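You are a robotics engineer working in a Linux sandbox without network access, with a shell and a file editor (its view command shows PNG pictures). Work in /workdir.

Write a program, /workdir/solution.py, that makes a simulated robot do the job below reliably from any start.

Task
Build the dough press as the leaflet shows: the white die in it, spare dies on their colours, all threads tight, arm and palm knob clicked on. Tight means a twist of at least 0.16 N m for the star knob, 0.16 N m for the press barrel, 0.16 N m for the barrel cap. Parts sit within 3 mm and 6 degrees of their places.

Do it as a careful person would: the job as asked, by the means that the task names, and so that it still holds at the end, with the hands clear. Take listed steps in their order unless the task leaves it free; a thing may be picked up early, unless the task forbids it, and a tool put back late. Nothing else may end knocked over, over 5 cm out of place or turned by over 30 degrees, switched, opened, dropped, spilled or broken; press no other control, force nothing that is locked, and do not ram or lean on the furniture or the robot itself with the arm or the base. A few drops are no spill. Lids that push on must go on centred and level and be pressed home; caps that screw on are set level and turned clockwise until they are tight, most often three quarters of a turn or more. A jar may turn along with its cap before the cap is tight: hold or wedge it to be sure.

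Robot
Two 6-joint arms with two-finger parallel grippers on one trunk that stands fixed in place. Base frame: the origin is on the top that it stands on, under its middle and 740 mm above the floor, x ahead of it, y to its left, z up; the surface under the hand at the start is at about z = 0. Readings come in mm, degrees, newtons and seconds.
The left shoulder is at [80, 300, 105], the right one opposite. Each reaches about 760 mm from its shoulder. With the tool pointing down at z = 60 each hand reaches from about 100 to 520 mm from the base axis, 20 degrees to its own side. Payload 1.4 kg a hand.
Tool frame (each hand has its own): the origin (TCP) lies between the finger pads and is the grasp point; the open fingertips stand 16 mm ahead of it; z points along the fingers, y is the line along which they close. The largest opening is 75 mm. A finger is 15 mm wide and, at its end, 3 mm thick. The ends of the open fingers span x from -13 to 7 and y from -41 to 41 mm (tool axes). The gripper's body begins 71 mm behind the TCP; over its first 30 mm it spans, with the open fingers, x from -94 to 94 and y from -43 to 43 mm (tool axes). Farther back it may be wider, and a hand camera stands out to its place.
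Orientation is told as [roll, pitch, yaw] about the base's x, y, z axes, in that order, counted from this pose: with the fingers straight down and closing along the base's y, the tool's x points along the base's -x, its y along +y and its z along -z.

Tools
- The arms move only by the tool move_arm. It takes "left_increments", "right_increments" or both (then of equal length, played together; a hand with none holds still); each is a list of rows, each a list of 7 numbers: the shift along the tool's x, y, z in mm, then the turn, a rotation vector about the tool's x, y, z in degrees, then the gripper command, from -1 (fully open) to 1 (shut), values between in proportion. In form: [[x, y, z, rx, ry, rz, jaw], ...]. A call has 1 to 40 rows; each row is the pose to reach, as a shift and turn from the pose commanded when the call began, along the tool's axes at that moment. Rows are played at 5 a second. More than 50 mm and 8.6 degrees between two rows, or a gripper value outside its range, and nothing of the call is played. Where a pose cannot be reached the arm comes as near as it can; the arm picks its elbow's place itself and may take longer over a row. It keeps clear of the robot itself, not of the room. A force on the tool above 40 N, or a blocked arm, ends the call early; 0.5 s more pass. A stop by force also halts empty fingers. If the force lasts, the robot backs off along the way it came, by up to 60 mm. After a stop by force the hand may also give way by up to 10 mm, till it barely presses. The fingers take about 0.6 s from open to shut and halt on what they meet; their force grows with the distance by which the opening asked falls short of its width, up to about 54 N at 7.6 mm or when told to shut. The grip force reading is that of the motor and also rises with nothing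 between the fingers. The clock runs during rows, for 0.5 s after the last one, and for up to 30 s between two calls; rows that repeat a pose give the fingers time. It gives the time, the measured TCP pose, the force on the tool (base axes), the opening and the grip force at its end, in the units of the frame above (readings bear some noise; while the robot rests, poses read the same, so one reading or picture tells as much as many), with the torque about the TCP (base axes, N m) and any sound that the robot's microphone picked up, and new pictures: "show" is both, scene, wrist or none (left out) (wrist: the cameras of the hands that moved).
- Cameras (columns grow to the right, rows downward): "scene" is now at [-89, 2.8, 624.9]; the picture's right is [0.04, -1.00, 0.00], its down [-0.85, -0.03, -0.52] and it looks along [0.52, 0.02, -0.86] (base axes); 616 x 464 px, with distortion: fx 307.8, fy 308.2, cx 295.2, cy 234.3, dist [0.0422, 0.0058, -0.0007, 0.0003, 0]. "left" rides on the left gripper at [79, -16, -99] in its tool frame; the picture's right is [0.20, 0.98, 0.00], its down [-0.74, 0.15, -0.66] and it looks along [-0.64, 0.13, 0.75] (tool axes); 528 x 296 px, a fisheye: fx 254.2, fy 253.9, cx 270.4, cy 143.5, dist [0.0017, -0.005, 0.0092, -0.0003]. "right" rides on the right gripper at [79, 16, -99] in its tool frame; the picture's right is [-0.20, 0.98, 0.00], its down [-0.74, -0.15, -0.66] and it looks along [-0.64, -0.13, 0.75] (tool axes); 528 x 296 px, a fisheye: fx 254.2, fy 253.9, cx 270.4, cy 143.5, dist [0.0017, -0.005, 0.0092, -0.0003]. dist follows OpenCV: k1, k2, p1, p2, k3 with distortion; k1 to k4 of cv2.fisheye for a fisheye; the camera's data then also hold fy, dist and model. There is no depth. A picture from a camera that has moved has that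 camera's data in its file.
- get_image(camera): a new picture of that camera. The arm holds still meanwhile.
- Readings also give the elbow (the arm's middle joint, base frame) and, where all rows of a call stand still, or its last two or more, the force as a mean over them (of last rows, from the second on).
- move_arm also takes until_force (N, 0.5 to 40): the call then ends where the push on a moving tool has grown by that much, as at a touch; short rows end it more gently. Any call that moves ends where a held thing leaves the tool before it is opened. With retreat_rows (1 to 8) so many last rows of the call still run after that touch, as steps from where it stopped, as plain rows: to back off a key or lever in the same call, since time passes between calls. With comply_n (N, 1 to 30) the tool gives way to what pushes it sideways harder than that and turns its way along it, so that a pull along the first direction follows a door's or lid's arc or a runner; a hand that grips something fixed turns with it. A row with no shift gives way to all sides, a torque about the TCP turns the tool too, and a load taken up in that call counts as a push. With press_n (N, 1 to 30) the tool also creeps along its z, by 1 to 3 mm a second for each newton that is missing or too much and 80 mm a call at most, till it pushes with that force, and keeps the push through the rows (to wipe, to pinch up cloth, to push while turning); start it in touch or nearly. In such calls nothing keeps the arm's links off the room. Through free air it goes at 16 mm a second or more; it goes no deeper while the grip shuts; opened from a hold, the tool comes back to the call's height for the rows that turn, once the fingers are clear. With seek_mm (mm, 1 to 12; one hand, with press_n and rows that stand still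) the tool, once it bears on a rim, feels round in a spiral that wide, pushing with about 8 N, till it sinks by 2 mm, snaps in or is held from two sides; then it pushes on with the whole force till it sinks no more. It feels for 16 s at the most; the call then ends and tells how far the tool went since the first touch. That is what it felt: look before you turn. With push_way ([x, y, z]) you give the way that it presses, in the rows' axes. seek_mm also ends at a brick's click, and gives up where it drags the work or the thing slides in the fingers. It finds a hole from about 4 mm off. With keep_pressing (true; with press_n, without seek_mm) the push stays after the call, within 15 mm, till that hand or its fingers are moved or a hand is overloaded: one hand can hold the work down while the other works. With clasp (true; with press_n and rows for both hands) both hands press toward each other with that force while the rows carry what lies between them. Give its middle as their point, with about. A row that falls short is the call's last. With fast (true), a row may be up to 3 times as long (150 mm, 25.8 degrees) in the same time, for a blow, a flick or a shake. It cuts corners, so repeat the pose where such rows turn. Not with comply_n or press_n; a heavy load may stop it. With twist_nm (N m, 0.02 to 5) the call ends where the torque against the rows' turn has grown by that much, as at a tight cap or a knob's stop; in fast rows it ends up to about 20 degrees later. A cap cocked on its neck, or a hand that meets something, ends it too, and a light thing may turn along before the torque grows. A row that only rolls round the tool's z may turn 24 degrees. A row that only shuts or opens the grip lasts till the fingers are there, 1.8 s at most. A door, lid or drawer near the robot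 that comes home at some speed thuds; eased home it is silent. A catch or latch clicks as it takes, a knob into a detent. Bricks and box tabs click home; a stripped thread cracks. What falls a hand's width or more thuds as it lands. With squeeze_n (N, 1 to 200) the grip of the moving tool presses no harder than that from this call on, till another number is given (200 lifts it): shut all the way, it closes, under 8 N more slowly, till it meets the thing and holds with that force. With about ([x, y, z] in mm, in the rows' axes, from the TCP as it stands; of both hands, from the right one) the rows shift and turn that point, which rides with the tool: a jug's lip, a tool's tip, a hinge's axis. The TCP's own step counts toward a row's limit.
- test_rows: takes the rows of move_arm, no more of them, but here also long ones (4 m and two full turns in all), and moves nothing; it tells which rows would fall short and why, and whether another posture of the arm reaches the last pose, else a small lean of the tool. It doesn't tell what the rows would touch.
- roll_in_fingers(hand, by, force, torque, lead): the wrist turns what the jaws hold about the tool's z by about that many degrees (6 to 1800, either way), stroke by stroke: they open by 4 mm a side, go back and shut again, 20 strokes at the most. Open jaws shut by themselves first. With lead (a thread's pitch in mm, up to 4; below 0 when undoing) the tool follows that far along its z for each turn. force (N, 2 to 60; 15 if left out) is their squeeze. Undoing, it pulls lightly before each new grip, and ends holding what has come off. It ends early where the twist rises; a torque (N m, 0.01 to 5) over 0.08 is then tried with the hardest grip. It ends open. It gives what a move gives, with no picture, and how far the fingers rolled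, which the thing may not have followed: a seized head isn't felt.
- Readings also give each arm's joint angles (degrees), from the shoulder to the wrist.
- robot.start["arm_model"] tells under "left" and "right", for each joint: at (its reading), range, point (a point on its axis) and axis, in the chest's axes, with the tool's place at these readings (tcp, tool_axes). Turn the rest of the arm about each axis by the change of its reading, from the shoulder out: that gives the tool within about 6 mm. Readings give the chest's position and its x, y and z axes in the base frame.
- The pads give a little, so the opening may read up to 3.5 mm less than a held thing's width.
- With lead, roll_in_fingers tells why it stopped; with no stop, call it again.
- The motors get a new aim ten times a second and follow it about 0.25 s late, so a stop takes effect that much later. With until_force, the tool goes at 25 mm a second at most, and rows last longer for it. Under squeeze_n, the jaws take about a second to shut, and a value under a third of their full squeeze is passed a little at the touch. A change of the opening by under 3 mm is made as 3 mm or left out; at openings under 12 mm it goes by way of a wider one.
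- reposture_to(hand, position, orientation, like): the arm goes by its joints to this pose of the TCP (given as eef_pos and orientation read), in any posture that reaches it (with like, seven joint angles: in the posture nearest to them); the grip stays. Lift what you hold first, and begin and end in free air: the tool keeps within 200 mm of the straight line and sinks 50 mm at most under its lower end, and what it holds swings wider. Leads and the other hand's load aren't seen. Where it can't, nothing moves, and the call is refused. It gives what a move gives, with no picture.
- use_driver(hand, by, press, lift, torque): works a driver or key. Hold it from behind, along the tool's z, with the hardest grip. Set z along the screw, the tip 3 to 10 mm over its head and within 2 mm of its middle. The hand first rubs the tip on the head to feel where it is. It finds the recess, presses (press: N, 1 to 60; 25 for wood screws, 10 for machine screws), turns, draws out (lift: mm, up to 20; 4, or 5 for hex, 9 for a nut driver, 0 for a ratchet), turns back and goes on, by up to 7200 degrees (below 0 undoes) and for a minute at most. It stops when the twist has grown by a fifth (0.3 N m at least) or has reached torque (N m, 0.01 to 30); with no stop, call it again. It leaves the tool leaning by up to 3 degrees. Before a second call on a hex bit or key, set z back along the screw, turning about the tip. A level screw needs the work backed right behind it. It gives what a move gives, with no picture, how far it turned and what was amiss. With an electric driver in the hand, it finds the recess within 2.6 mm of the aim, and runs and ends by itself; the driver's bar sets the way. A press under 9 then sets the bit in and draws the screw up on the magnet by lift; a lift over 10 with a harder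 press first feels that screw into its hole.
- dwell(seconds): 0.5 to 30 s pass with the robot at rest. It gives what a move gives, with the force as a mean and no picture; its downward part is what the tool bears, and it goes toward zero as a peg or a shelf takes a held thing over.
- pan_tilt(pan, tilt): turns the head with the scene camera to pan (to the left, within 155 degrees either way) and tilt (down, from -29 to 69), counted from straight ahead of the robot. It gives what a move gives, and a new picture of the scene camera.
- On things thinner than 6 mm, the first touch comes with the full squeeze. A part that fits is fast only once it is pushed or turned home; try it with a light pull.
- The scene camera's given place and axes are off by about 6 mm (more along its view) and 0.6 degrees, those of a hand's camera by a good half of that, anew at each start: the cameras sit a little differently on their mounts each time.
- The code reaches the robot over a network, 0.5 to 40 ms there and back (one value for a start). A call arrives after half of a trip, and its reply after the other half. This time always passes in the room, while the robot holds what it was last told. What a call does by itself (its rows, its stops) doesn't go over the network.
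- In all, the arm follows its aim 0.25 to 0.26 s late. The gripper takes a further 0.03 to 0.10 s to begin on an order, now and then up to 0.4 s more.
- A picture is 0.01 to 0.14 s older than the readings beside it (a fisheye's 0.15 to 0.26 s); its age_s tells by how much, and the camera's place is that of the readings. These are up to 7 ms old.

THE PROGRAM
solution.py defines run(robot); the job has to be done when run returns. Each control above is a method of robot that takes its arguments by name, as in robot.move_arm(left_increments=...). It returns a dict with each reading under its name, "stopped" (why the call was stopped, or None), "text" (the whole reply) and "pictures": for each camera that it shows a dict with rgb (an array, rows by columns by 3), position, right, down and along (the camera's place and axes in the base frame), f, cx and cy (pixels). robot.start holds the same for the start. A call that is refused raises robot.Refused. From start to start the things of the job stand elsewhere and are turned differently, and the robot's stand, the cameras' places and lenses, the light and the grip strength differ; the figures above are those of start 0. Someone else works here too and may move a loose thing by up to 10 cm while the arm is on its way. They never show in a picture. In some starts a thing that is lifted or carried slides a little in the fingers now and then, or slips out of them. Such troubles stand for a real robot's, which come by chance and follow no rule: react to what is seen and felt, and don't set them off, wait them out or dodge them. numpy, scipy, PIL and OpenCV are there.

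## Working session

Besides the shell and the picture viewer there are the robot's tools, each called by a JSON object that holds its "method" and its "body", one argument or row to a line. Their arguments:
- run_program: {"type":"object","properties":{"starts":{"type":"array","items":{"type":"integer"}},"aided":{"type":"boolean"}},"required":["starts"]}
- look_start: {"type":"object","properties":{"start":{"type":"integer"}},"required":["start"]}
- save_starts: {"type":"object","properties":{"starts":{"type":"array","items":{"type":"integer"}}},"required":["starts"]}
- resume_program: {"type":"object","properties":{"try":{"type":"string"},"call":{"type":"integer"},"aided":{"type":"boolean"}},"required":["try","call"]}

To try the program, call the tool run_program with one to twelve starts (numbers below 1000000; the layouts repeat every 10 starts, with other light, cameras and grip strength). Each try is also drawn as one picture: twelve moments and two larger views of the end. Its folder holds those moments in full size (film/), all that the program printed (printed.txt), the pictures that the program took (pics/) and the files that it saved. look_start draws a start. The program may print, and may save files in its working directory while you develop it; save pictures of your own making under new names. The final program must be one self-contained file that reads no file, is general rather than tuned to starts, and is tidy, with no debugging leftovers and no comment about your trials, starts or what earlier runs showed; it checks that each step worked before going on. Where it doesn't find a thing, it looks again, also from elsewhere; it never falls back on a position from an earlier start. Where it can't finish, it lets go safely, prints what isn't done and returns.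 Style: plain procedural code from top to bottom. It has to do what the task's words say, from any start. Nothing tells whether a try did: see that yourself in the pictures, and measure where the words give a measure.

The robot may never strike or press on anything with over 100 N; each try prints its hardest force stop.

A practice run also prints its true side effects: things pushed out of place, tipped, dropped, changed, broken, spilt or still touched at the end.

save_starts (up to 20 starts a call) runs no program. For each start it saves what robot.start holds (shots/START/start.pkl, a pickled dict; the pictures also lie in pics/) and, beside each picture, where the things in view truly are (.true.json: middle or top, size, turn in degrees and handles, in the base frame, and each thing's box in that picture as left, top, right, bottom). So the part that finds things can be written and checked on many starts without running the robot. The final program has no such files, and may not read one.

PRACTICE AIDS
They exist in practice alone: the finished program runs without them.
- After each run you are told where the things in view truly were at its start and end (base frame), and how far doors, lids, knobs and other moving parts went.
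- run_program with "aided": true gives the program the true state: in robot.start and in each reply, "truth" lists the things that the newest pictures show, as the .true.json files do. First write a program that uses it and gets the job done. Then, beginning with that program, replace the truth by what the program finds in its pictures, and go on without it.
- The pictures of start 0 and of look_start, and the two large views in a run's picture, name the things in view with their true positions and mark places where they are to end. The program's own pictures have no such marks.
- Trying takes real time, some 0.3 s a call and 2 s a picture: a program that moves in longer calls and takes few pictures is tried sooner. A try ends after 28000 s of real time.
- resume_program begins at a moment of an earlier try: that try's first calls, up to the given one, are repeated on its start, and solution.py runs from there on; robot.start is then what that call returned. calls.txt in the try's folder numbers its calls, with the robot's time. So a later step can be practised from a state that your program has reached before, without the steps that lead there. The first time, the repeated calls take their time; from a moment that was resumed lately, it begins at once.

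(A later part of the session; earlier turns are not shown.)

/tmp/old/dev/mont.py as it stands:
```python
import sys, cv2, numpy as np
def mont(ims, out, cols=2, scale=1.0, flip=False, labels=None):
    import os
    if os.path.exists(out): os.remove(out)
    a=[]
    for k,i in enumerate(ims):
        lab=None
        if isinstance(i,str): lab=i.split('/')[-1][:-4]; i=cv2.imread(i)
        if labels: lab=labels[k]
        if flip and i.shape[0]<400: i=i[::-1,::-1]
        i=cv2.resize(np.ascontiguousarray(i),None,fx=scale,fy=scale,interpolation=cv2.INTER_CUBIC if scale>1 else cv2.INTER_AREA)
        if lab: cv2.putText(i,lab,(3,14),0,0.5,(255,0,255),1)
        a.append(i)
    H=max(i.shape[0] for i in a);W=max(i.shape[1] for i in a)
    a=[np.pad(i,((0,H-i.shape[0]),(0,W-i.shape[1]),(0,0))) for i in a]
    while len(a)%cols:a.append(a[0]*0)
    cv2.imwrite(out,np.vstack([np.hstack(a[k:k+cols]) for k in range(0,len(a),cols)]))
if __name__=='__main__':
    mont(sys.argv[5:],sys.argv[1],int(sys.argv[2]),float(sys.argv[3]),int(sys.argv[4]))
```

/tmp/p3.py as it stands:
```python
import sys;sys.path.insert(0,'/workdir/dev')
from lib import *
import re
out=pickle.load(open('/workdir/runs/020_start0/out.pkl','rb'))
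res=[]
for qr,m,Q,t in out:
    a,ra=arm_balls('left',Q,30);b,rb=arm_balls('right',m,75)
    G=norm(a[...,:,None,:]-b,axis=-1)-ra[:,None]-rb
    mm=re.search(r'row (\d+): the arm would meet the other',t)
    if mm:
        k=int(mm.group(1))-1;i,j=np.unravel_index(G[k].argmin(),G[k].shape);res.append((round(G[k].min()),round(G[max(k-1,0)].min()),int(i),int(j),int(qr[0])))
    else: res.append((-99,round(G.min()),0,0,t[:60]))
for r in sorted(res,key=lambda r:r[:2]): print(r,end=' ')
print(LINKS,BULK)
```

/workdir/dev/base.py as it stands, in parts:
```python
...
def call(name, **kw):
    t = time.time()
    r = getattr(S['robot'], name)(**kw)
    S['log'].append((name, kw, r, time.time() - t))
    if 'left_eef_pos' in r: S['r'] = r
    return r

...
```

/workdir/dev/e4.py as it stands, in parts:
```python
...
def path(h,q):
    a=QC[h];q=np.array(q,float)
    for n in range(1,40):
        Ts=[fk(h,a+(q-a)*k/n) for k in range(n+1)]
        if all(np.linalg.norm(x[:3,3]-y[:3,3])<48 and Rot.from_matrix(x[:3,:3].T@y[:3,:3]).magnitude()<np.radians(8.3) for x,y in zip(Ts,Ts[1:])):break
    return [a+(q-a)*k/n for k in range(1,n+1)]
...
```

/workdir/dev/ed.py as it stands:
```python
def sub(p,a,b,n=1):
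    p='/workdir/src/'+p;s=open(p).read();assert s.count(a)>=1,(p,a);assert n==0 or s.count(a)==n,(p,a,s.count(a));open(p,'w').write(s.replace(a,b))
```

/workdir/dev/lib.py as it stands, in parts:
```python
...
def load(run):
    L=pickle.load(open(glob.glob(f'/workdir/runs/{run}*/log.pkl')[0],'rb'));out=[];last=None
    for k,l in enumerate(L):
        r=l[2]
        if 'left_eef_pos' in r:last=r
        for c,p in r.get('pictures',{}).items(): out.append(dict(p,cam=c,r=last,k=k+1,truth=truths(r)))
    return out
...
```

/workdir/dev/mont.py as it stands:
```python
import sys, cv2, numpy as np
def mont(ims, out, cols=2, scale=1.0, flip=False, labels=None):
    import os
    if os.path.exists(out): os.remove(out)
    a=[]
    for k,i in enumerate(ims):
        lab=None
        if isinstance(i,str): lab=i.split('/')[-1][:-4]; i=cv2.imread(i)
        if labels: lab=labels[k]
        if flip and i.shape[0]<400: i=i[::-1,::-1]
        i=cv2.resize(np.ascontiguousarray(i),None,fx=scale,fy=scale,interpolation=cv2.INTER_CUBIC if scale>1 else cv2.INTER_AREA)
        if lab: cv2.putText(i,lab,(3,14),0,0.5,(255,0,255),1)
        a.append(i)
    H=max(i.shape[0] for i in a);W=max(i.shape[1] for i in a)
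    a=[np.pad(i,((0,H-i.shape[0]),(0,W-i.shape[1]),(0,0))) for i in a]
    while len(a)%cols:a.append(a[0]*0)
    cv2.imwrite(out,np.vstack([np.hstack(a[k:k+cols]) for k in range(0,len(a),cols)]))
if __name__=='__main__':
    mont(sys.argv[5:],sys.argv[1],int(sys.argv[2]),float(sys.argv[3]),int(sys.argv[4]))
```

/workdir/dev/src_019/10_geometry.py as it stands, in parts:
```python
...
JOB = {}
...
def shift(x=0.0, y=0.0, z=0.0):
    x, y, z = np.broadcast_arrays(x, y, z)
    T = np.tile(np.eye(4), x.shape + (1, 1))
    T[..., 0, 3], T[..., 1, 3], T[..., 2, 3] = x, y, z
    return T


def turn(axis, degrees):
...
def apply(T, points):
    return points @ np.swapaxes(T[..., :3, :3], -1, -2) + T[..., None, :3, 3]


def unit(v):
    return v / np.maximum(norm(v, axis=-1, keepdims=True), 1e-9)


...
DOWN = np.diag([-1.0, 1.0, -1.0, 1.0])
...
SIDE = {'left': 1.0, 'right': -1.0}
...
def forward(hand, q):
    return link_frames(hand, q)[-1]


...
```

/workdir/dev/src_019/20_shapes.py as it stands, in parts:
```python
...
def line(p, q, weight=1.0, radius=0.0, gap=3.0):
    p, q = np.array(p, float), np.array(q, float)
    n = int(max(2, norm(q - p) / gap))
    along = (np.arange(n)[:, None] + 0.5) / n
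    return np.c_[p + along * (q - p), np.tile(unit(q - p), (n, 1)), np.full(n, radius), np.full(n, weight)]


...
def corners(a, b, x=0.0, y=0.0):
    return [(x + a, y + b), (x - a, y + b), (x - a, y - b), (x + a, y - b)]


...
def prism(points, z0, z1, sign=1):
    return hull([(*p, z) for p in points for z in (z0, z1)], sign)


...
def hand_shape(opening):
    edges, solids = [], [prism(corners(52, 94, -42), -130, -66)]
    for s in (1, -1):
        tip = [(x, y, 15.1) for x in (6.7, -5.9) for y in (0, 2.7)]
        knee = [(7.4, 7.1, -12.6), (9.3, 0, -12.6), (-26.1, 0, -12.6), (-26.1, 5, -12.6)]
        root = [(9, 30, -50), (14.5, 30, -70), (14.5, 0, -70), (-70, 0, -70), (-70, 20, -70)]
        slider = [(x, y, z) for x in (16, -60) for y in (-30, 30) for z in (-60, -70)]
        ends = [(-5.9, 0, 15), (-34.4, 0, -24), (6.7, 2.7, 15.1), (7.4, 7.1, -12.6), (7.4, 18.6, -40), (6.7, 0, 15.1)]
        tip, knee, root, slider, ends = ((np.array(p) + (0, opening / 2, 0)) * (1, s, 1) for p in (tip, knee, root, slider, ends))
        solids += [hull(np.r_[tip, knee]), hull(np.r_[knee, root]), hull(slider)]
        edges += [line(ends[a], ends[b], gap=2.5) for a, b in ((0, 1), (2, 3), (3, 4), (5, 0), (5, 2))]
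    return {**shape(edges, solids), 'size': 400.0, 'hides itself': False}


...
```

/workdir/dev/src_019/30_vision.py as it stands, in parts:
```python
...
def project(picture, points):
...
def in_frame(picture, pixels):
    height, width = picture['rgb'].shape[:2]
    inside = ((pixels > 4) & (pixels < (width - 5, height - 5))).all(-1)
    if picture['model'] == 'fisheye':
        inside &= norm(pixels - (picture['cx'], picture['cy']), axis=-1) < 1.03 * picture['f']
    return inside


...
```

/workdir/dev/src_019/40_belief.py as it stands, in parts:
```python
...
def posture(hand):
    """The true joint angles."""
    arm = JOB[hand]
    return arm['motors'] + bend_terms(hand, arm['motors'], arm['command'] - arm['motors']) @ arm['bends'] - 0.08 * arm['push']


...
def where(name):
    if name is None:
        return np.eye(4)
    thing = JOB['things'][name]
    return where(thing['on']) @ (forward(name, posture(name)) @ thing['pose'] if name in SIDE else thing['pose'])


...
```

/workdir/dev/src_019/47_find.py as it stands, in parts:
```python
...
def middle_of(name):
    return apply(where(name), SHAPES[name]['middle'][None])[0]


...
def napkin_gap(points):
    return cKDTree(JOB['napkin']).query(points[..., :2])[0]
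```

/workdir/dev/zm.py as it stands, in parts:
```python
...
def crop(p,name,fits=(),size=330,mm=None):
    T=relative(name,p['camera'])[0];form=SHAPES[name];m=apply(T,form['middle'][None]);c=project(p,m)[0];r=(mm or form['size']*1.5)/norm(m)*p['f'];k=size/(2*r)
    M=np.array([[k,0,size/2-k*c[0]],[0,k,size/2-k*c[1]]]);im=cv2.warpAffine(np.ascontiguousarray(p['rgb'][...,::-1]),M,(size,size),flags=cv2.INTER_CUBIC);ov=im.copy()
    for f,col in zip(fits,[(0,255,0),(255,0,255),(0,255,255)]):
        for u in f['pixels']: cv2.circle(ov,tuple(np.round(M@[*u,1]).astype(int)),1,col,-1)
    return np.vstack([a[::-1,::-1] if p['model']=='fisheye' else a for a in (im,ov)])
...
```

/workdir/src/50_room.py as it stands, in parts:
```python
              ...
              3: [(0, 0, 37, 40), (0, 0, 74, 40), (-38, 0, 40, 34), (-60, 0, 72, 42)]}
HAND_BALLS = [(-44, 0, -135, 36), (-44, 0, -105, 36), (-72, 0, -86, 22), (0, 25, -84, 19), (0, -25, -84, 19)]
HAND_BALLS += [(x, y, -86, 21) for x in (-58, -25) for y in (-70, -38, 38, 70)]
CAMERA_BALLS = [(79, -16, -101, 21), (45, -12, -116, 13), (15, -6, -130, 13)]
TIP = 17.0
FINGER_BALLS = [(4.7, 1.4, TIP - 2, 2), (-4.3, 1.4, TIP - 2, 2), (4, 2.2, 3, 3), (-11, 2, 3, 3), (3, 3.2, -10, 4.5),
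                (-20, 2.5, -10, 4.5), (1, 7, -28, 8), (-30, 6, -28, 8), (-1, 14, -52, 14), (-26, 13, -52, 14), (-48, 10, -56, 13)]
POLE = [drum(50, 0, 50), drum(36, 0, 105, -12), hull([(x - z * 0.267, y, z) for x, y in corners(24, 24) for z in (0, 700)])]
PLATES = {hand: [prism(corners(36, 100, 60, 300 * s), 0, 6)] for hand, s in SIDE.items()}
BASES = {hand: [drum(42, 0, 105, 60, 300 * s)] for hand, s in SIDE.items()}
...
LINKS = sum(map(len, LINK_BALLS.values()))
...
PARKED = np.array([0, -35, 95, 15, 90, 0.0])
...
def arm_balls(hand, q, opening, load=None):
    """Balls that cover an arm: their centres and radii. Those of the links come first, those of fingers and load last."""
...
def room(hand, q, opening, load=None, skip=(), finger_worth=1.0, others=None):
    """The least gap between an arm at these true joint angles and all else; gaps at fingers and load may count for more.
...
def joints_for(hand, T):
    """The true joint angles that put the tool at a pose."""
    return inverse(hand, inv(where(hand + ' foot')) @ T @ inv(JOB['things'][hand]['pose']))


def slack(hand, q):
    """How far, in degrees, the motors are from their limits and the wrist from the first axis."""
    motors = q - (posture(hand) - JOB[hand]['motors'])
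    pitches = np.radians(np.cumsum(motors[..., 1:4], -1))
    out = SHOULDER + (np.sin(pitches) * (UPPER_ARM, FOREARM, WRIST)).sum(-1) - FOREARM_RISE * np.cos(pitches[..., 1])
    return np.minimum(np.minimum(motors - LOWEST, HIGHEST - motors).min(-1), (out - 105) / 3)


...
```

View /tmp/c.png

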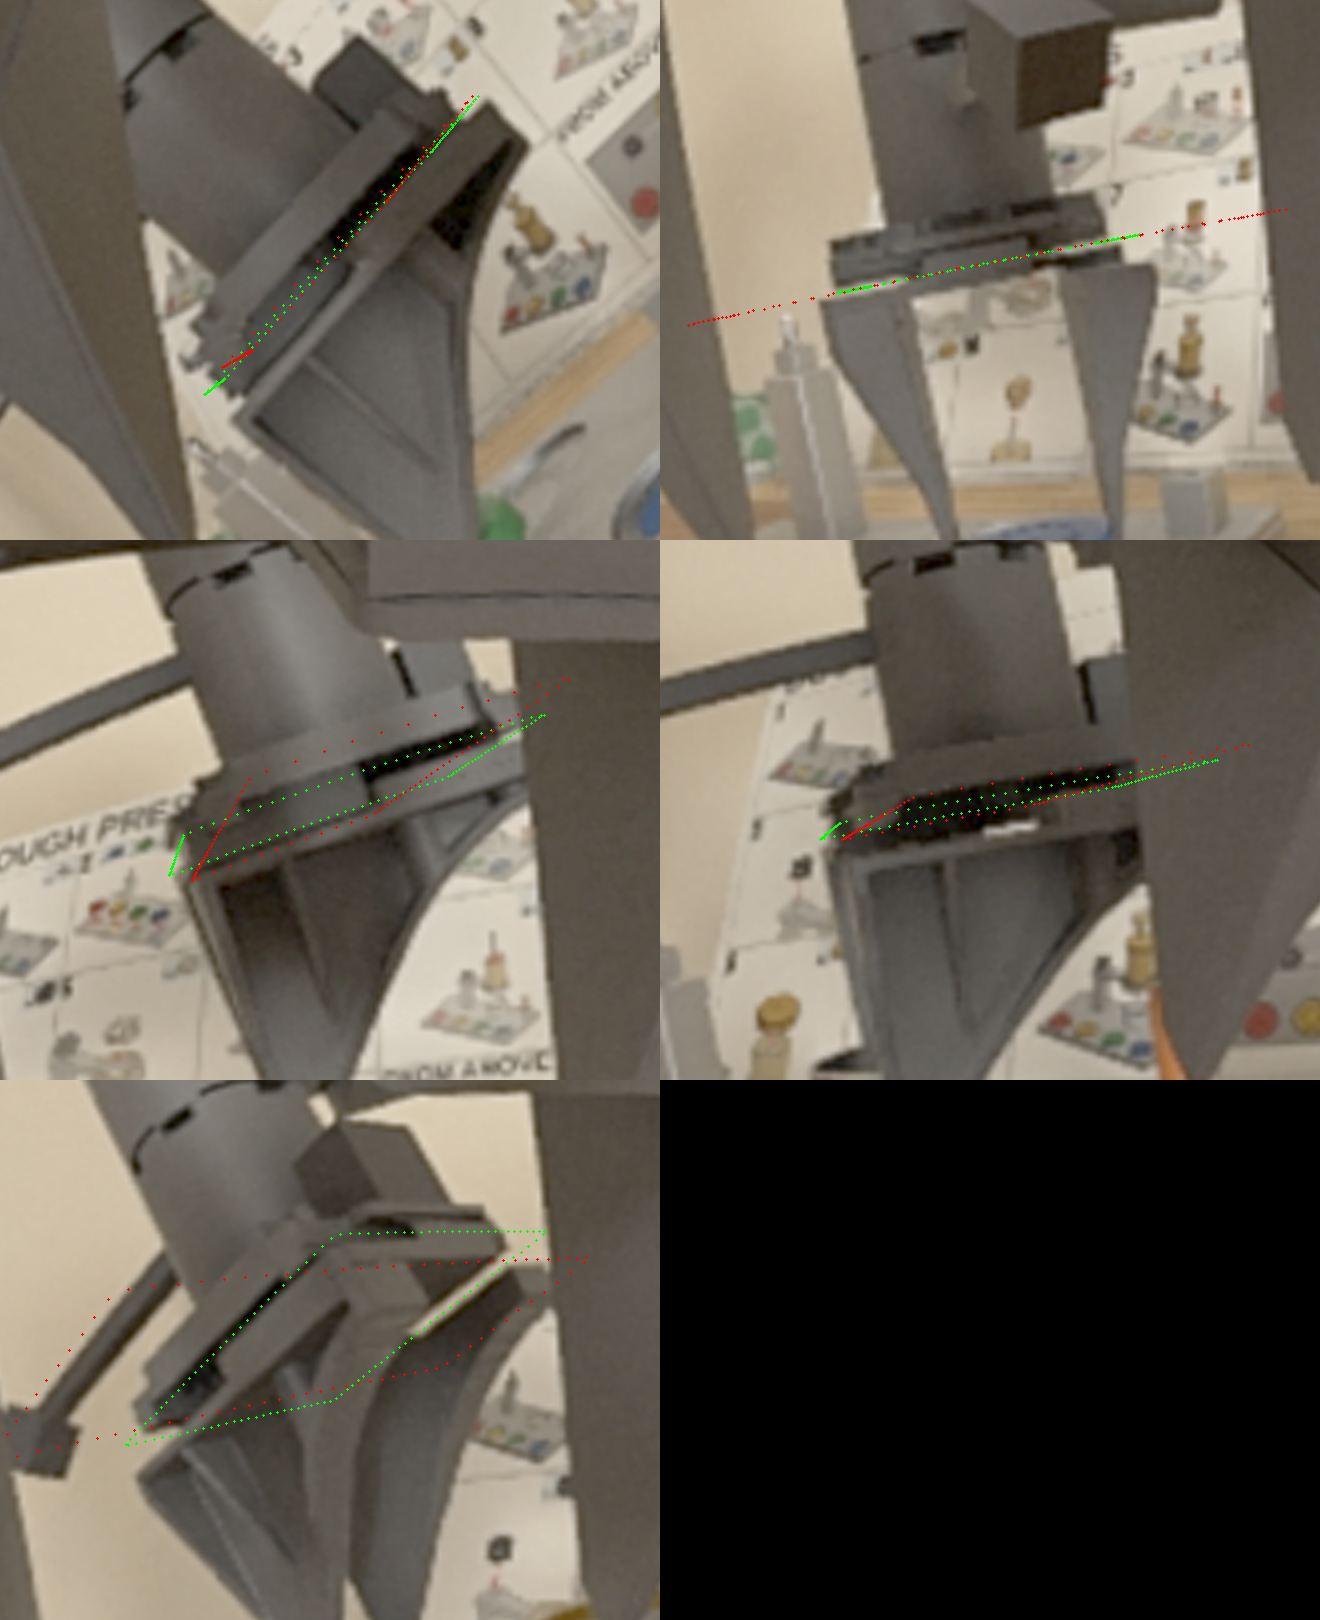

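```bash
cd /workdir/dev; export OMP_NUM_THREADS=1; cat > hb.py <<'E'
"""overlay hand body model on pictures: hb.py RUN call call..."""
from lib import *
ims=[]
for n in sys.argv[2:]:
    J,R,p,tr=pickle.load(open(f'../runs/{sys.argv[1]}/v{int(n):03d}.pkl','rb'));JOB.clear();JOB.update(J,reading=R)
    cam=p['camera'];k=3
    for h in SIDE:
        if cam.startswith(h): continue
        T=inv(where(cam))@where(h)
        c=project(p,apply(T,np.array([[-30,0,-60.]])))[0]
        if not in_frame(p,c[None])[0] or apply(T,np.array([[-40,0,-70.]]))[0,2]<0: continue
        im=cv2.resize(np.clip((p['rgb'][...,::-1]/255.)**.55*255,0,255).astype(np.uint8),None,fx=k,fy=k,interpolation=cv2.INTER_CUBIC)
        def draw(P,col):
            for u in project(p,apply(T,P)): cv2.circle(im,tuple(np.round((u+.5)*k).astype(int).tolist()),0,col,-1)
        op=R[h+'_opening']/2
        if os.environ.get('B'):
            C,r=arm_balls(h,posture(h),2*op);C=apply(inv(forward(h,posture(h))),C)
            for cc,rr in zip(C[LINKS:],r[LINKS:]):
                v=unit(inv(T)[:3,3]-cc);a=unit(np.cross(v,[.3,.5,1]));b=np.cross(v,a);t=np.linspace(0,6.28,int(rr*9))[:,None]
                draw(cc+rr*(a*np.cos(t)+b*np.sin(t)),(0,255,0))
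        else:
          for s in (1,-1):
            for x,col in ((-90,(0,0,255)),(-70,(0,255,255)),(10,(255,0,0))):
              for z in (-60,-70): draw(line((x,s*op,z),(x,s*(op+28),z),gap=1)[:,:3],col)
            P=[(-6,15),(-34.4,-24),(-58,-45),(-90,-60)]
            for a,b in zip(P,P[1:]): draw(line((a[0],s*op,a[1]),(b[0],s*op,b[1]),gap=1.5)[:,:3],(0,255,0))
        x,y=(c*k).astype(int);w=260;im=np.pad(im,((w,w),(w,w),(0,0)))[y:y+2*w,x:x+2*w]
        ims.append(im[::-1,::-1] if p['model']=='fisheye' else im)
while len(ims)%3: ims.append(ims[0]*0)
cv2.imwrite('/tmp/c.png',np.vstack([np.hstack(ims[i:i+3]) for i in range(0,len(ims),3)]))
E
python3 hb.py 021_start210 73 99 124 156 197 225 238 2>&1 | tail -1
```

```text
(no output)
```

View /tmp/c.png

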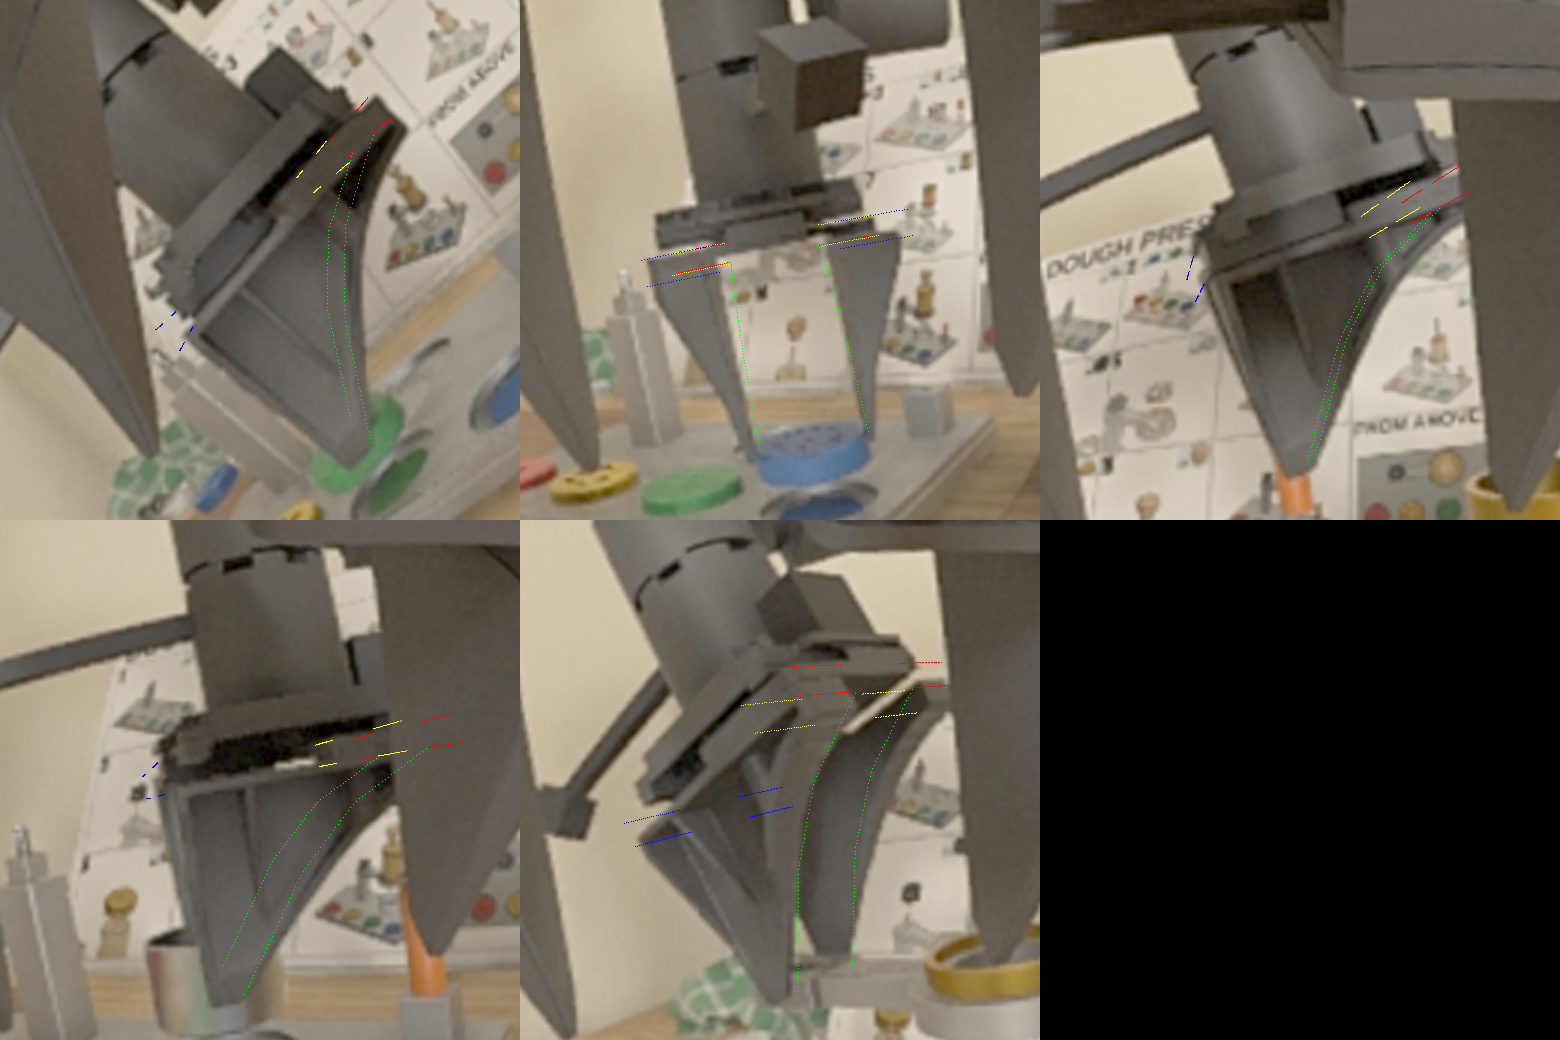

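```bash
cd /workdir/dev; export OMP_NUM_THREADS=1; cat > /tmp/e.py <<'E'
import sys;sys.path.insert(0,'/workdir/dev')
from ed import sub
sub('50_room.py',"""HAND_BALLS = [(-44, 0, -135, 36), (-44, 0, -105, 36), (-72, 0, -86, 22), (0, 25, -84, 19), (0, -25, -84, 19)]
HAND_BALLS += [(x, y, -86, 21) for x in (-58, -25) for y in (-70, -38, 38, 70)]
""","""HAND_BALLS = [(-44, 0, -135, 36), (-44, 0, -105, 36), (-78, 0, -100, 20)]
HAND_BALLS += [(x, y, -82, 20) for x in (-78, -44, -10) for y in (-27, 0, 27)]
""")
sub('50_room.py',"""FINGER_BALLS = [(4.7, 1.4, TIP - 2, 2), (-4.3, 1.4, TIP - 2, 2), (4, 2.2, 3, 3), (-11, 2, 3, 3), (3, 3.2, -10, 4.5),
                (-20, 2.5, -10, 4.5), (1, 7, -28, 8), (-30, 6, -28, 8), (-1, 14, -52, 14), (-26, 13, -52, 14), (-48, 10, -56, 13)]
""","""FINGER_BALLS = [(4.7, 1.4, TIP - 2, 2), (-4.3, 1.4, TIP - 2, 2), (4, 2.2, 3, 3), (-11, 2, 3, 3), (3, 3.2, -10, 4.5),
                (-21, 2.5, -10, 4.5), (0, 7, -28, 8), (-17, 7, -28, 8), (-34, 6, -28, 8), (-5, 14, -54, 16), (-30, 14, -54, 16),
                (-55, 11, -50, 14), (-79, 13, -62, 17)]
""")
sub('20_shapes.py',"prism(corners(52, 94, -42), -130, -66)","prism(corners(54, 50, -42), -130, -66)")
sub('20_shapes.py',"(-70, 0, -70), (-70, 20, -70)]","(-90, 0, -62), (-90, 26, -62)]")
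E
python3 /tmp/e.py; grep -n 'spot plunger' ../runs/019_start202/log.txt | awk -F'[][ ]' '{print $2,$7}' | uniq | tr '\n' ' '; 
```

```text
599 left 608 left 609 right 611 left 612 right 616 left 617 right 619 right 623 left 624 right 635 left 636 right 638 left 639 right 643 left 644 right 646 left 647 right 651 left 652 right 655 left 656 right 720 left 721 right 722 left 723 right 736 left 737 right 739 left 740 right 744 left 745 right 754 left 755 right 
```

```bash
cd /workdir/dev; export OMP_NUM_THREADS=1; B=1 python3 hb.py 019_start202 609 612 636 647 721 737 755 2>&1 | tail -1
```

```text
(no output)
```

View /tmp/c.png

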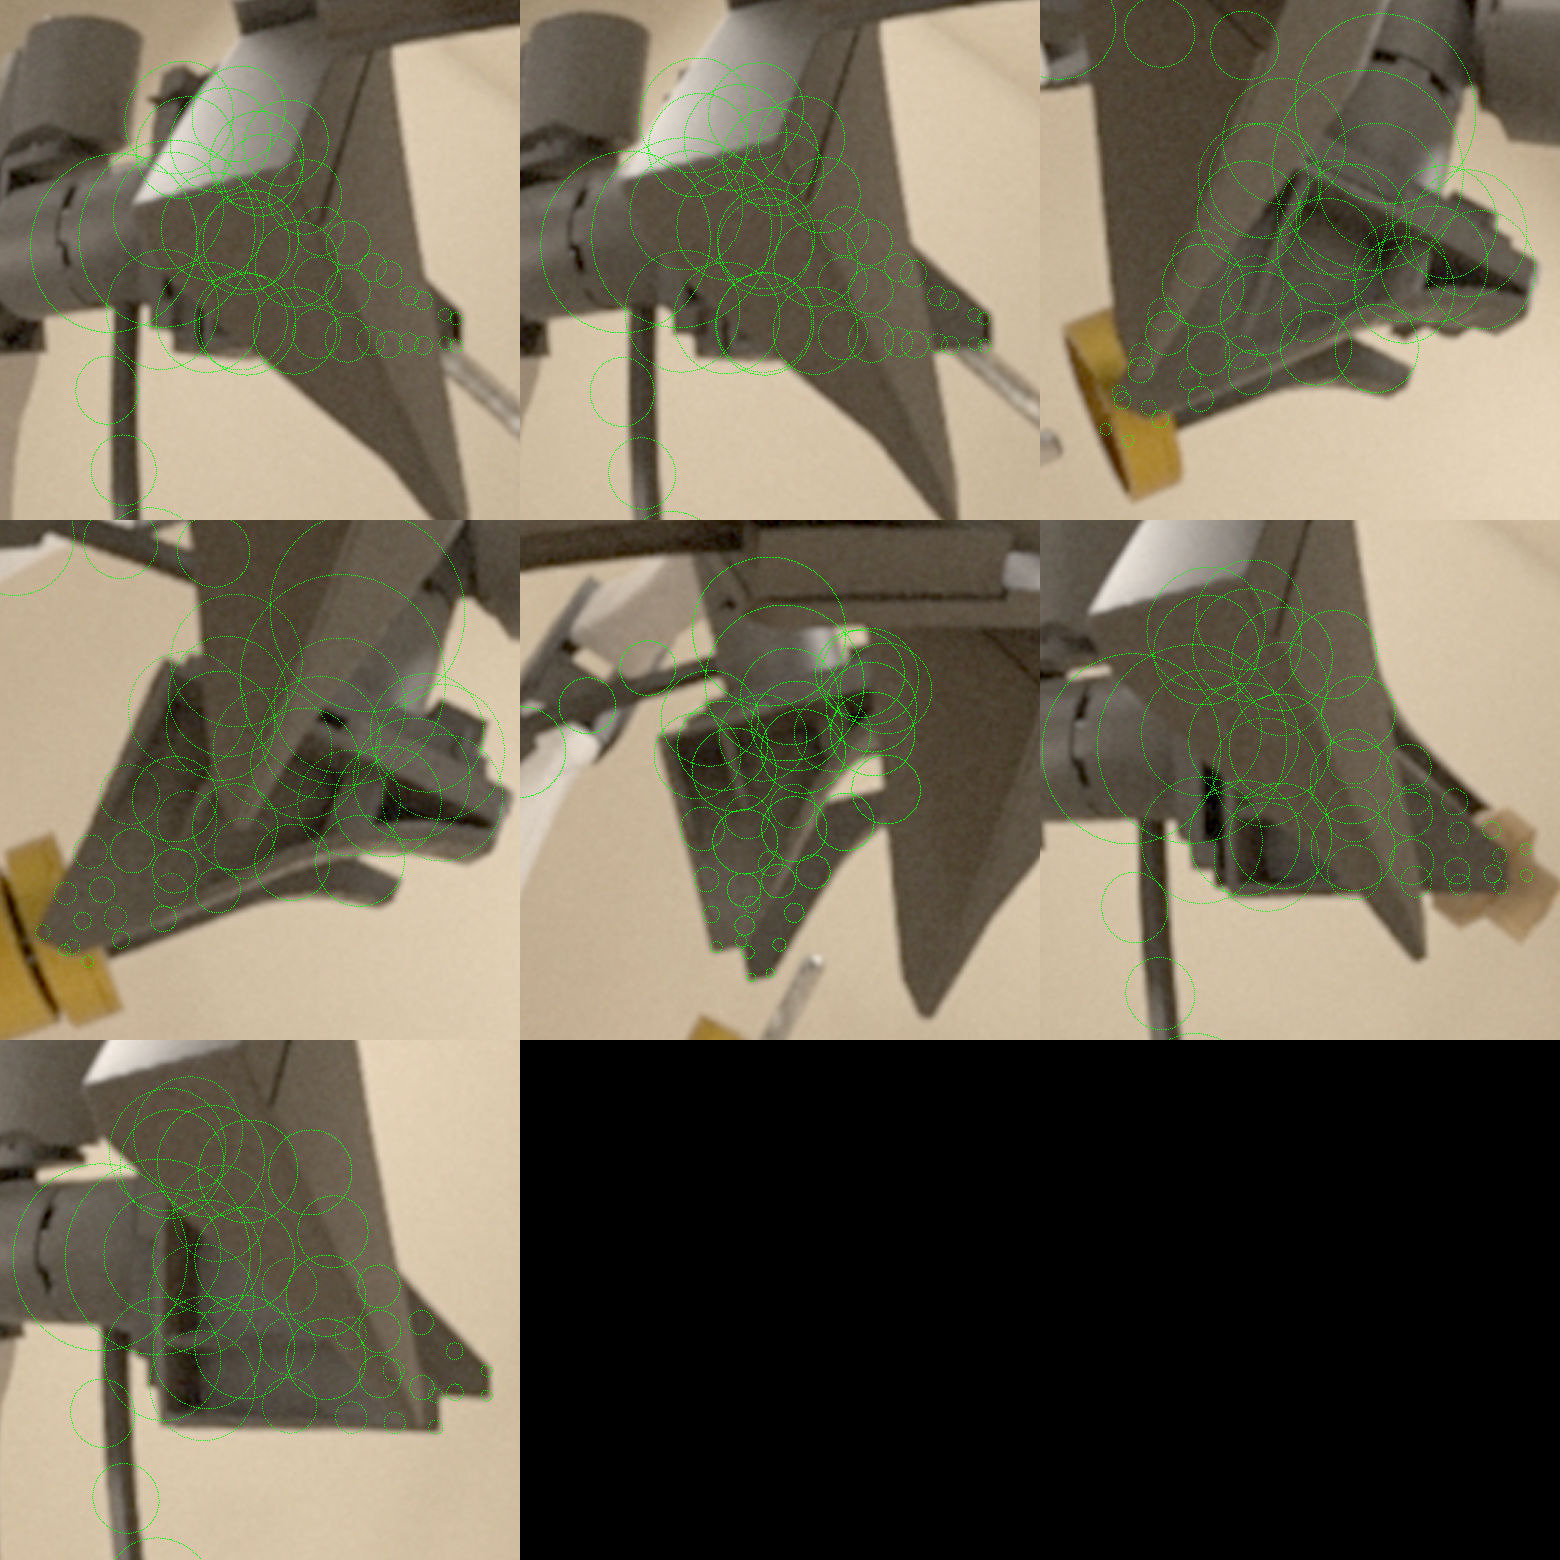

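```bash
cd /workdir/runs; sed -n 56,90p 021_start211/log.txt | grep -v ' move \| repo' | cut -c1-220; python3 - <<'E'
import pickle,glob
for f in sorted(glob.glob('021_start211/v0[123]*.pkl')):
    t=pickle.load(open(f,'rb'))[3].get('red die');print(f[-7:-4],t['centre'],t.get('tilt'),t['n'],end=' | ')
E
cd ../dev; python3 /tmp/p3.py | tr ')' '\n' | tail -22 | tr '\n' ' '
```

```text
[26 60s] << withdraw left 
[26 60s] >> withdraw right
[26 60s] << withdraw right 
[26 60s] >> withdraw left
[26 60s] << withdraw left 
[26 60s] >> withdraw right
[26 60s] << withdraw right 
[26 60s] >> survey
[27 61s]    pan_ r 0 {'pan': 25.0, 'tilt': 58.0} [ 349.5 -300.2  517.1] e [ -1. -36.  95.  14.  87.   1.] F [0.1, 0.3, 2.8] [0.07, 0.13, -0.01] op 75.1 
[27 61s] spot stand scene True m 0.78 n 862 s 0.5 d [ 0.2  0.1  0.  -0.  -0.   0. ] err [-0.5 -1.6  0.3] tilt 0/0
[27 61s] SCAN scene camera {'red die': [-0.0, -3.0]}
[28 65s]    pan_ r 0 {'pan': -0.3485843635000023, 'tilt': 57.0} [ 350.  -300.5  517. ] e [ -1. -36.  95.  14.  87.   1.] F [0.1, -0.4, 2.0] [0.04, 0.1, 0.0] op 75.1 
[28 65s] spot stand scene True m 0.79 n 863 s 0.1 d [-0.1  0.   0.  -0.   0.  -0. ] err [-0.4 -1.6  0.3] tilt 0/0
[28 65s] << survey 
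[28 65s] >> fit_part red die
[28 65s] SNAP red die
[28 65s] >> plan red die
[28 65s] << plan red die ('left', 0, 46, None)
[28 65s] >> grasp red die left .
[30 70s] spot red die left  True m 0.88 n 68 s 0.6 d [ 1.6  0.7  0.1  1.1 -0.5 -0. ] err [ 0.8 -2.3 -0.2] tilt 1/0
[35 76s] << grasp red die left . True
[36 78s] >> line_up red die left
[37 83s] >> watch right . . left camera
010 [349.0, 378.0, 14.0] 0 10 | 013 [349.0, 378.0, 14.0] 0 13 | 015 [349.0, 378.0, 14.0] 0 15 | 016 [349.0, 378.0, 14.0] 0 16 | 018 [349.0, 378.0, 14.0] 0 18 | 027 [297.0, 322.0, 14.0] 0 27 | 028 [297.0, 322.0, 14.0] 0 28 | 030 [297.0, 322.0, 14.0] 0 30 | 039 [191.0, 174.0, 37.0] 1 39 |  (2, 4, 47, 0, 0  (2, 8, 31, 4, 0  (2, 12, 51, 0, 45  (3, 4, 56, 0, 0  (3, 5, 45, 0, 0  (3, 6, 44, 0, 0  (4, 5, 14, 45, 45  (4, 7, 55, 9, 0  (4, 9, 15, 42, 45  (5, 7, 32, 12, 0  (6, 8, 45, 10, 0  (7, 10, 28, 5, 0  (8, 10, 32, 4, 0  (10, 13, 32, 5, 0  (13, 16, 45, 4, 0  (14, 16, 45, 0, 0  (14, 17, 32, 7, 0  (15, 17, 45, 5, 0  (22, 25, 15, 7, 20  (22, 28, 43, 8, 20  (31, 36, 32, 5, 20  16 31 
```

```bash
cd /workdir/runs; sed -n 425,640p 021_start210/log.txt | grep 'plan\|STUDY\|SCAN\|heard\|swing\|>> fit' | cut -c1-200;  grep 'swing\|STUDY star' 021_start210/log.txt | tail -22 | cut -c1-170
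```

```text
[185 296s] SCAN scene camera {'press arm': [-4.0, -3.0]}
[186 300s] >> fit_part press arm
[186 300s] >> plan press arm
[186 300s] << plan press arm ('left', 20, 31.6, None)
[197 322s]   == STUDY press arm [ 1.3 -0.1 40.9] tilt [-0.2 -0.3] sd [0.44, 0.35, 0.37] press arm c=[273.0, 103.0, 147.0] yaw -89.0 tilt 0 (call 197)
[200 324s]   == STUDY press arm [-0.7 -1.3 27.3] tilt [-0.   0.3] sd [0.36, 0.3, 0.31] press arm c=[272.0, 104.0, 133.0] yaw -88.0 tilt 0 (call 200)
[204 328s]   == STUDY press arm [-1.   0.4 20.3] tilt [ 0.1 -0.1] sd [0.33, 0.28, 0.28] press arm c=[274.0, 105.0, 126.0] yaw -88.0 tilt 0 (call 204)
[207 330s]   == STUDY press arm [-0.2  1.1 14.6] tilt [-0.  -0.3] sd [0.32, 0.27, 0.27] press arm c=[275.0, 104.0, 120.0] yaw -88.0 tilt 0 (call 207)
[212 335s]   == STUDY press arm [-0.  -0.2  4.7] tilt [0.  0.1] sd [0.31, 0.27, 0.27] press arm c=[273.0, 104.0, 110.0] yaw -88.0 tilt 0 (call 212)
[216 341s]    move l 3 {'fast': False} [270.1 158.7 113.4] e [ 32.  -9. 115.  63.  76. -54.] F [1.4, 1.0, 19.5] [-0.49, 0.21, -0.09] op 31.7 heard: snap
[221 345s]   == STUDY press arm [-0.5 -0.2 -0.3] tilt [ 0.2 -0.4] sd [0.4, 0.35, 0.32] press arm c=[273.0, 104.0, 105.0] yaw -88.0 tilt 0 (call 221)
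[222 345s] >> fit_part star knob
[222 345s] >> plan star knob
[222 345s] << plan star knob ('right', 30, 36, None)
[239 375s]   == STUDY star knob [-4.  -5.5 35. ] tilt [0.8 0.5] sd [0.86, 0.47, 0.57] star knob c=[266.0, 161.0, 153.0] yaw -118.0 tilt 1 (call 239)
[242 378s]   == STUDY star knob [-2.6 -0.9 11. ] tilt [-0.3  0.6] sd [0.69, 0.37, 0.45] star knob c=[270.0, 160.0, 129.0] yaw -119.0 tilt 1 (call 242)
[247 383s]   == STUDY star knob [-1.8 -0.5 10.2] tilt [0.8 0.3] sd [0.63, 0.34, 0.41] star knob c=[271.0, 158.0, 129.0] yaw -119.0 tilt 1 (call 247)
[251 386s]   == STUDY star knob [-1.2  0.5  6.1] tilt [0.6 0. ] sd [0.59, 0.32, 0.38] star knob c=[272.0, 157.0, 124.0] yaw -119.0 tilt 0 (call 251)
[253 392s]       swing -80 short -0.6 [ 1.6 -1.5  4.6] h 5.8 tq [0.13, -0.05, 0.13] grip 22.4 
[260 407s]       swing -110 short -0.6 [ 3.6 -1.  -6.3] h 5.5 tq [0.07, 0.13, 0.11] grip 17.6 
[267 422s]       swing -110 short -0.1 [ 3.  -1.7 -6.2] h 5.1 tq [0.14, 0.04, 0.11] grip 20.4 
[274 436s]       swing -110 short 0.0 [ 2.5 -1.4 -6.1] h 4.7 tq [0.1, 0.09, 0.11] grip 19.6 
[281 451s]       swing -110 short -0.3 [ 3.1 -0.5 -1. ] h 4.3 tq [0.4, -0.01, 0.12] grip 21.3 
[288 464s]       swing -110 short 0.1 [ 1.5 -1.1 -4.2] h 3.9 tq [0.05, 0.14, 0.13] grip 20.1 
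[309 504s]       swing -110 short -0.2 [ 2.8 -1.1 -6.5] h 2.8 tq [0.11, 0.12, 0.14] grip 21.0 
[316 515s]       swing -110 short 55.3 [ 4.4 -0.1 -7.4] h 2.4 tq [0.18, 0.21, -0.14] grip 19.8 STOP
[319 518s]       swing -2 short -0.1 [ 2.9 -4.7 -6.6] h 2.6 tq [-0.02, 0.12, 0.17] grip 52.2 
[320 520s]       swing -2 short -0.3 [ 3.3 -4.9 -6.3] h 2.6 tq [-0.33, 0.32, 0.17] grip 51.5 
[321 521s]       swing -2 short -0.4 [ 3.4 -4.7 -6.4] h 2.6 tq [-0.23, 0.33, 0.24] grip 52.2 
[322 522s]       swing -2 short -0.8 [ 3.8 -4.7 -5.5] h 2.6 tq [0.04, 0.19, 0.23] grip 52.1 
[323 523s]       swing -2 short -0.2 [ 4.  -4.7 -5.5] h 2.6 tq [0.05, 0.09, 0.21] grip 51.5 
[324 524s]       swing -2 short -1.0 [ 4.1 -4.9 -5.5] h 2.6 tq [0.25, -0.04, 0.17] grip 52.1 
[332 538s]       swing -110 short -0.1 [ 4.9 -1.4 -0.2] h 2.2 tq [-0.05, 0.03, 0.12] grip 19.8 
[339 550s]       swing -110 short 0.4 [ 4.1 -1.4  2.7] h 1.8 tq [-0.18, 0.0, 0.2] grip 19.7 
[345 561s]       swing -110 short 0.3 [ 6.8 -0.4  1.7] h 1.5 tq [-0.21, 0.02, 0.11] grip 19.6 
[351 573s]       swing -110 short 0.7 [ 6.9 -0.5  3. ] h 1.1 tq [-0.22, -0.04, 0.13] grip 20.0 
[357 584s]       swing -110 short 0.1 [ 5.1 -1.2 -3.8] h 0.7 tq [0.07, 0.11, 0.12] grip 20.9 
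[364 597s]       swing -110 short 0.4 [ 6.  -1.   3.2] h 0.3 tq [-0.07, 0.03, 0.1] grip 20.7 
[370 608s]       swing -110 short 0.3 [ 7.6 -0.1  0.3] h 0.0 tq [-0.2, 0.0, 0.11] grip 20.5 
[376 620s]       swing -110 short -0.0 [ 5.2 -1.2 -3.9] h 0.0 tq [0.09, 0.15, 0.13] grip 20.0 
[382 631s]       swing -110 short 0.3 [ 6.9 -0.5  0.3] h 0.0 tq [-0.07, 0.01, 0.11] grip 19.2 
[389 645s]       swing -110 short 0.4 [ 5.4 -1.4 -5.5] h 0.0 tq [-0.09, 0.12, 0.13] grip 20.6 
[396 658s]       swing -110 short 29.0 [ 5.3 -0.3  0.4] h 0.0 tq [0.04, 0.08, -0.2] grip 19.5 STOP
[399 661s]       swing -2 short 2.3 [ 5.6 -2.9  0.4] h 0.0 tq [-0.17, 0.15, 0.69] grip 52.8 
[406 670s]   == STUDY star knob [ 1.3 -0.6 -0.4] tilt [ 0.4 -0.3] sd [0.61, 0.26, 0.29] star knob c=[272.0, 157.0, 117.0] yaw -119.0 tilt 0 (call 406)
[408 670s]   == STUDY star knob [ 0.6 -0.6 -0.7] tilt [1.  0.3] sd [0.6, 0.29, 0.27] star knob c=[272.0, 157.0, 117.0] yaw -119.0 tilt 0 (call 408)
```

```bash
cd /workdir/dev; export OMP_NUM_THREADS=1; cat > nap.py <<'E'
from lib import *
for run,n,name in (('021_start210',423,'white die'),('021_start211',117,'blue die'),('021_start213',78,'green die')):
    f=sorted(glob.glob(f'../runs/{run}/v*.pkl'))[-1]
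    J,R,p,tr=pickle.load(open(f,'rb'));JOB.clear();JOB.update(J,reading=R);JOB['tries']=0
    near=middle_of(name)[:2];cloth=JOB['napkin'];print(run,near,'walls',JOB['walls'],'cloth',cloth.min(0),cloth.max(0),cloth.mean(0),'leaflet',where('leaflet')[:3,3],napkin_gap(near))
    edge = cloth[norm(cloth - near, axis=1).argmin()]
    way = np.r_[unit(cloth.mean(0) - edge), 0]
    inward, headings, tilts = (a.ravel() for a in np.meshgrid((35, 45, 55), np.arange(0, 360, 15), np.arange(0, 61, 10)))
    pinch = shift(*(np.r_[edge, 2] + inward[:, None] * way).T) @ turn('z', headings) @ turn('y', -tilts) @ DOWN @ shift(z=-TIP)
    stops = shift(*(np.outer((0, 0, 60, 60, 60), way) + np.outer((0, 60, 55, 30, 95), (0, 0, 1))).T) @ pinch[:, None]
    q=joints_for('left',stops);sp=slack('left',q);gap=room('left',q,44,finger_worth=5,others=[PARKED]);m=np.minimum(sp.min(1),gap.min(1))
    print(edge,way)
    for k in np.argsort(-m)[:3]: print(inward[k],headings[k],tilts[k],sp[k].round(),gap[k].round())
E
python3 nap.py
```

```text
021_start210 [457.91 442.34] walls [636.27 677.07] cloth [455. 375.] [635. 590.] [547.87 483.42] leaflet [530.65 126.32   0.15] 22.20982932703777
[480. 440.] [0.84 0.54 0.  ]
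55 0 30 [53. 41. 22. 29.  5.] [-4. 60. 21. 21. 21.]
35 345 30 [50. 37. 27. 33. 12.] [-4. 60. 32. 32. 32.]
55 15 30 [56. 43. 26. 32. 12.] [-4. 60. 15. 15. 15.]
021_start211 [507.52 371.79] walls [645.95 681.83] cloth [455. 365.] [645. 590.] [555.74 479.69] leaflet [534.22  97.95   0.14] 23.3399424476525
[510. 395.] [0.48 0.88 0.  ]
45 0 30 [53. 41. 34. 39. 23.] [-3. 60. 36. 36. 35.]
55 15 30 [54. 42. 33. 38. 22.] [-3. 60. 35. 35. 34.]
45 30 30 [54. 41. 36. 41. 26.] [-3. 39. 37. 36. 36.]
021_start213 [587.81 367.22] walls [693.84 692.74] cloth [500. 380.] [690. 600.] [598.55 490.2 ] leaflet [581.84  73.12   0.04] 22.889620189230822
[590. 390.] [0.09 1.   0.  ]
45 30 40 [57. 48. 41. 45. 32.] [-6. 48. 60. 40. 60.]
35 345 40 [53. 44. 31. 36. 19.] [-6. 60. 60. 43. 60.]
35 0 40 [59. 50. 40. 44. 31.] [-6. 60. 60. 43. 60.]
```

```bash
cd /workdir/runs; python3 - <<'E'
from PIL import Image
import glob,pickle,numpy as np
ims=[]
for r in ('021_start210','021_start211','021_start213','021_start214'):
    p=pickle.load(open(sorted(glob.glob(r+'/v00[3-6].pkl'))[0],'rb'))[2]
    a=Image.fromarray(p['rgb']);ims.append(a.crop((130,20,400,200)).resize((810,540),Image.BICUBIC))
im=Image.new('RGB',(1620,1080))
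for i,a in enumerate(ims): im.paste(a,(810*(i%2),540*(i//2)))
im.save('/tmp/c.png')
E
```

```text
(no output)
```

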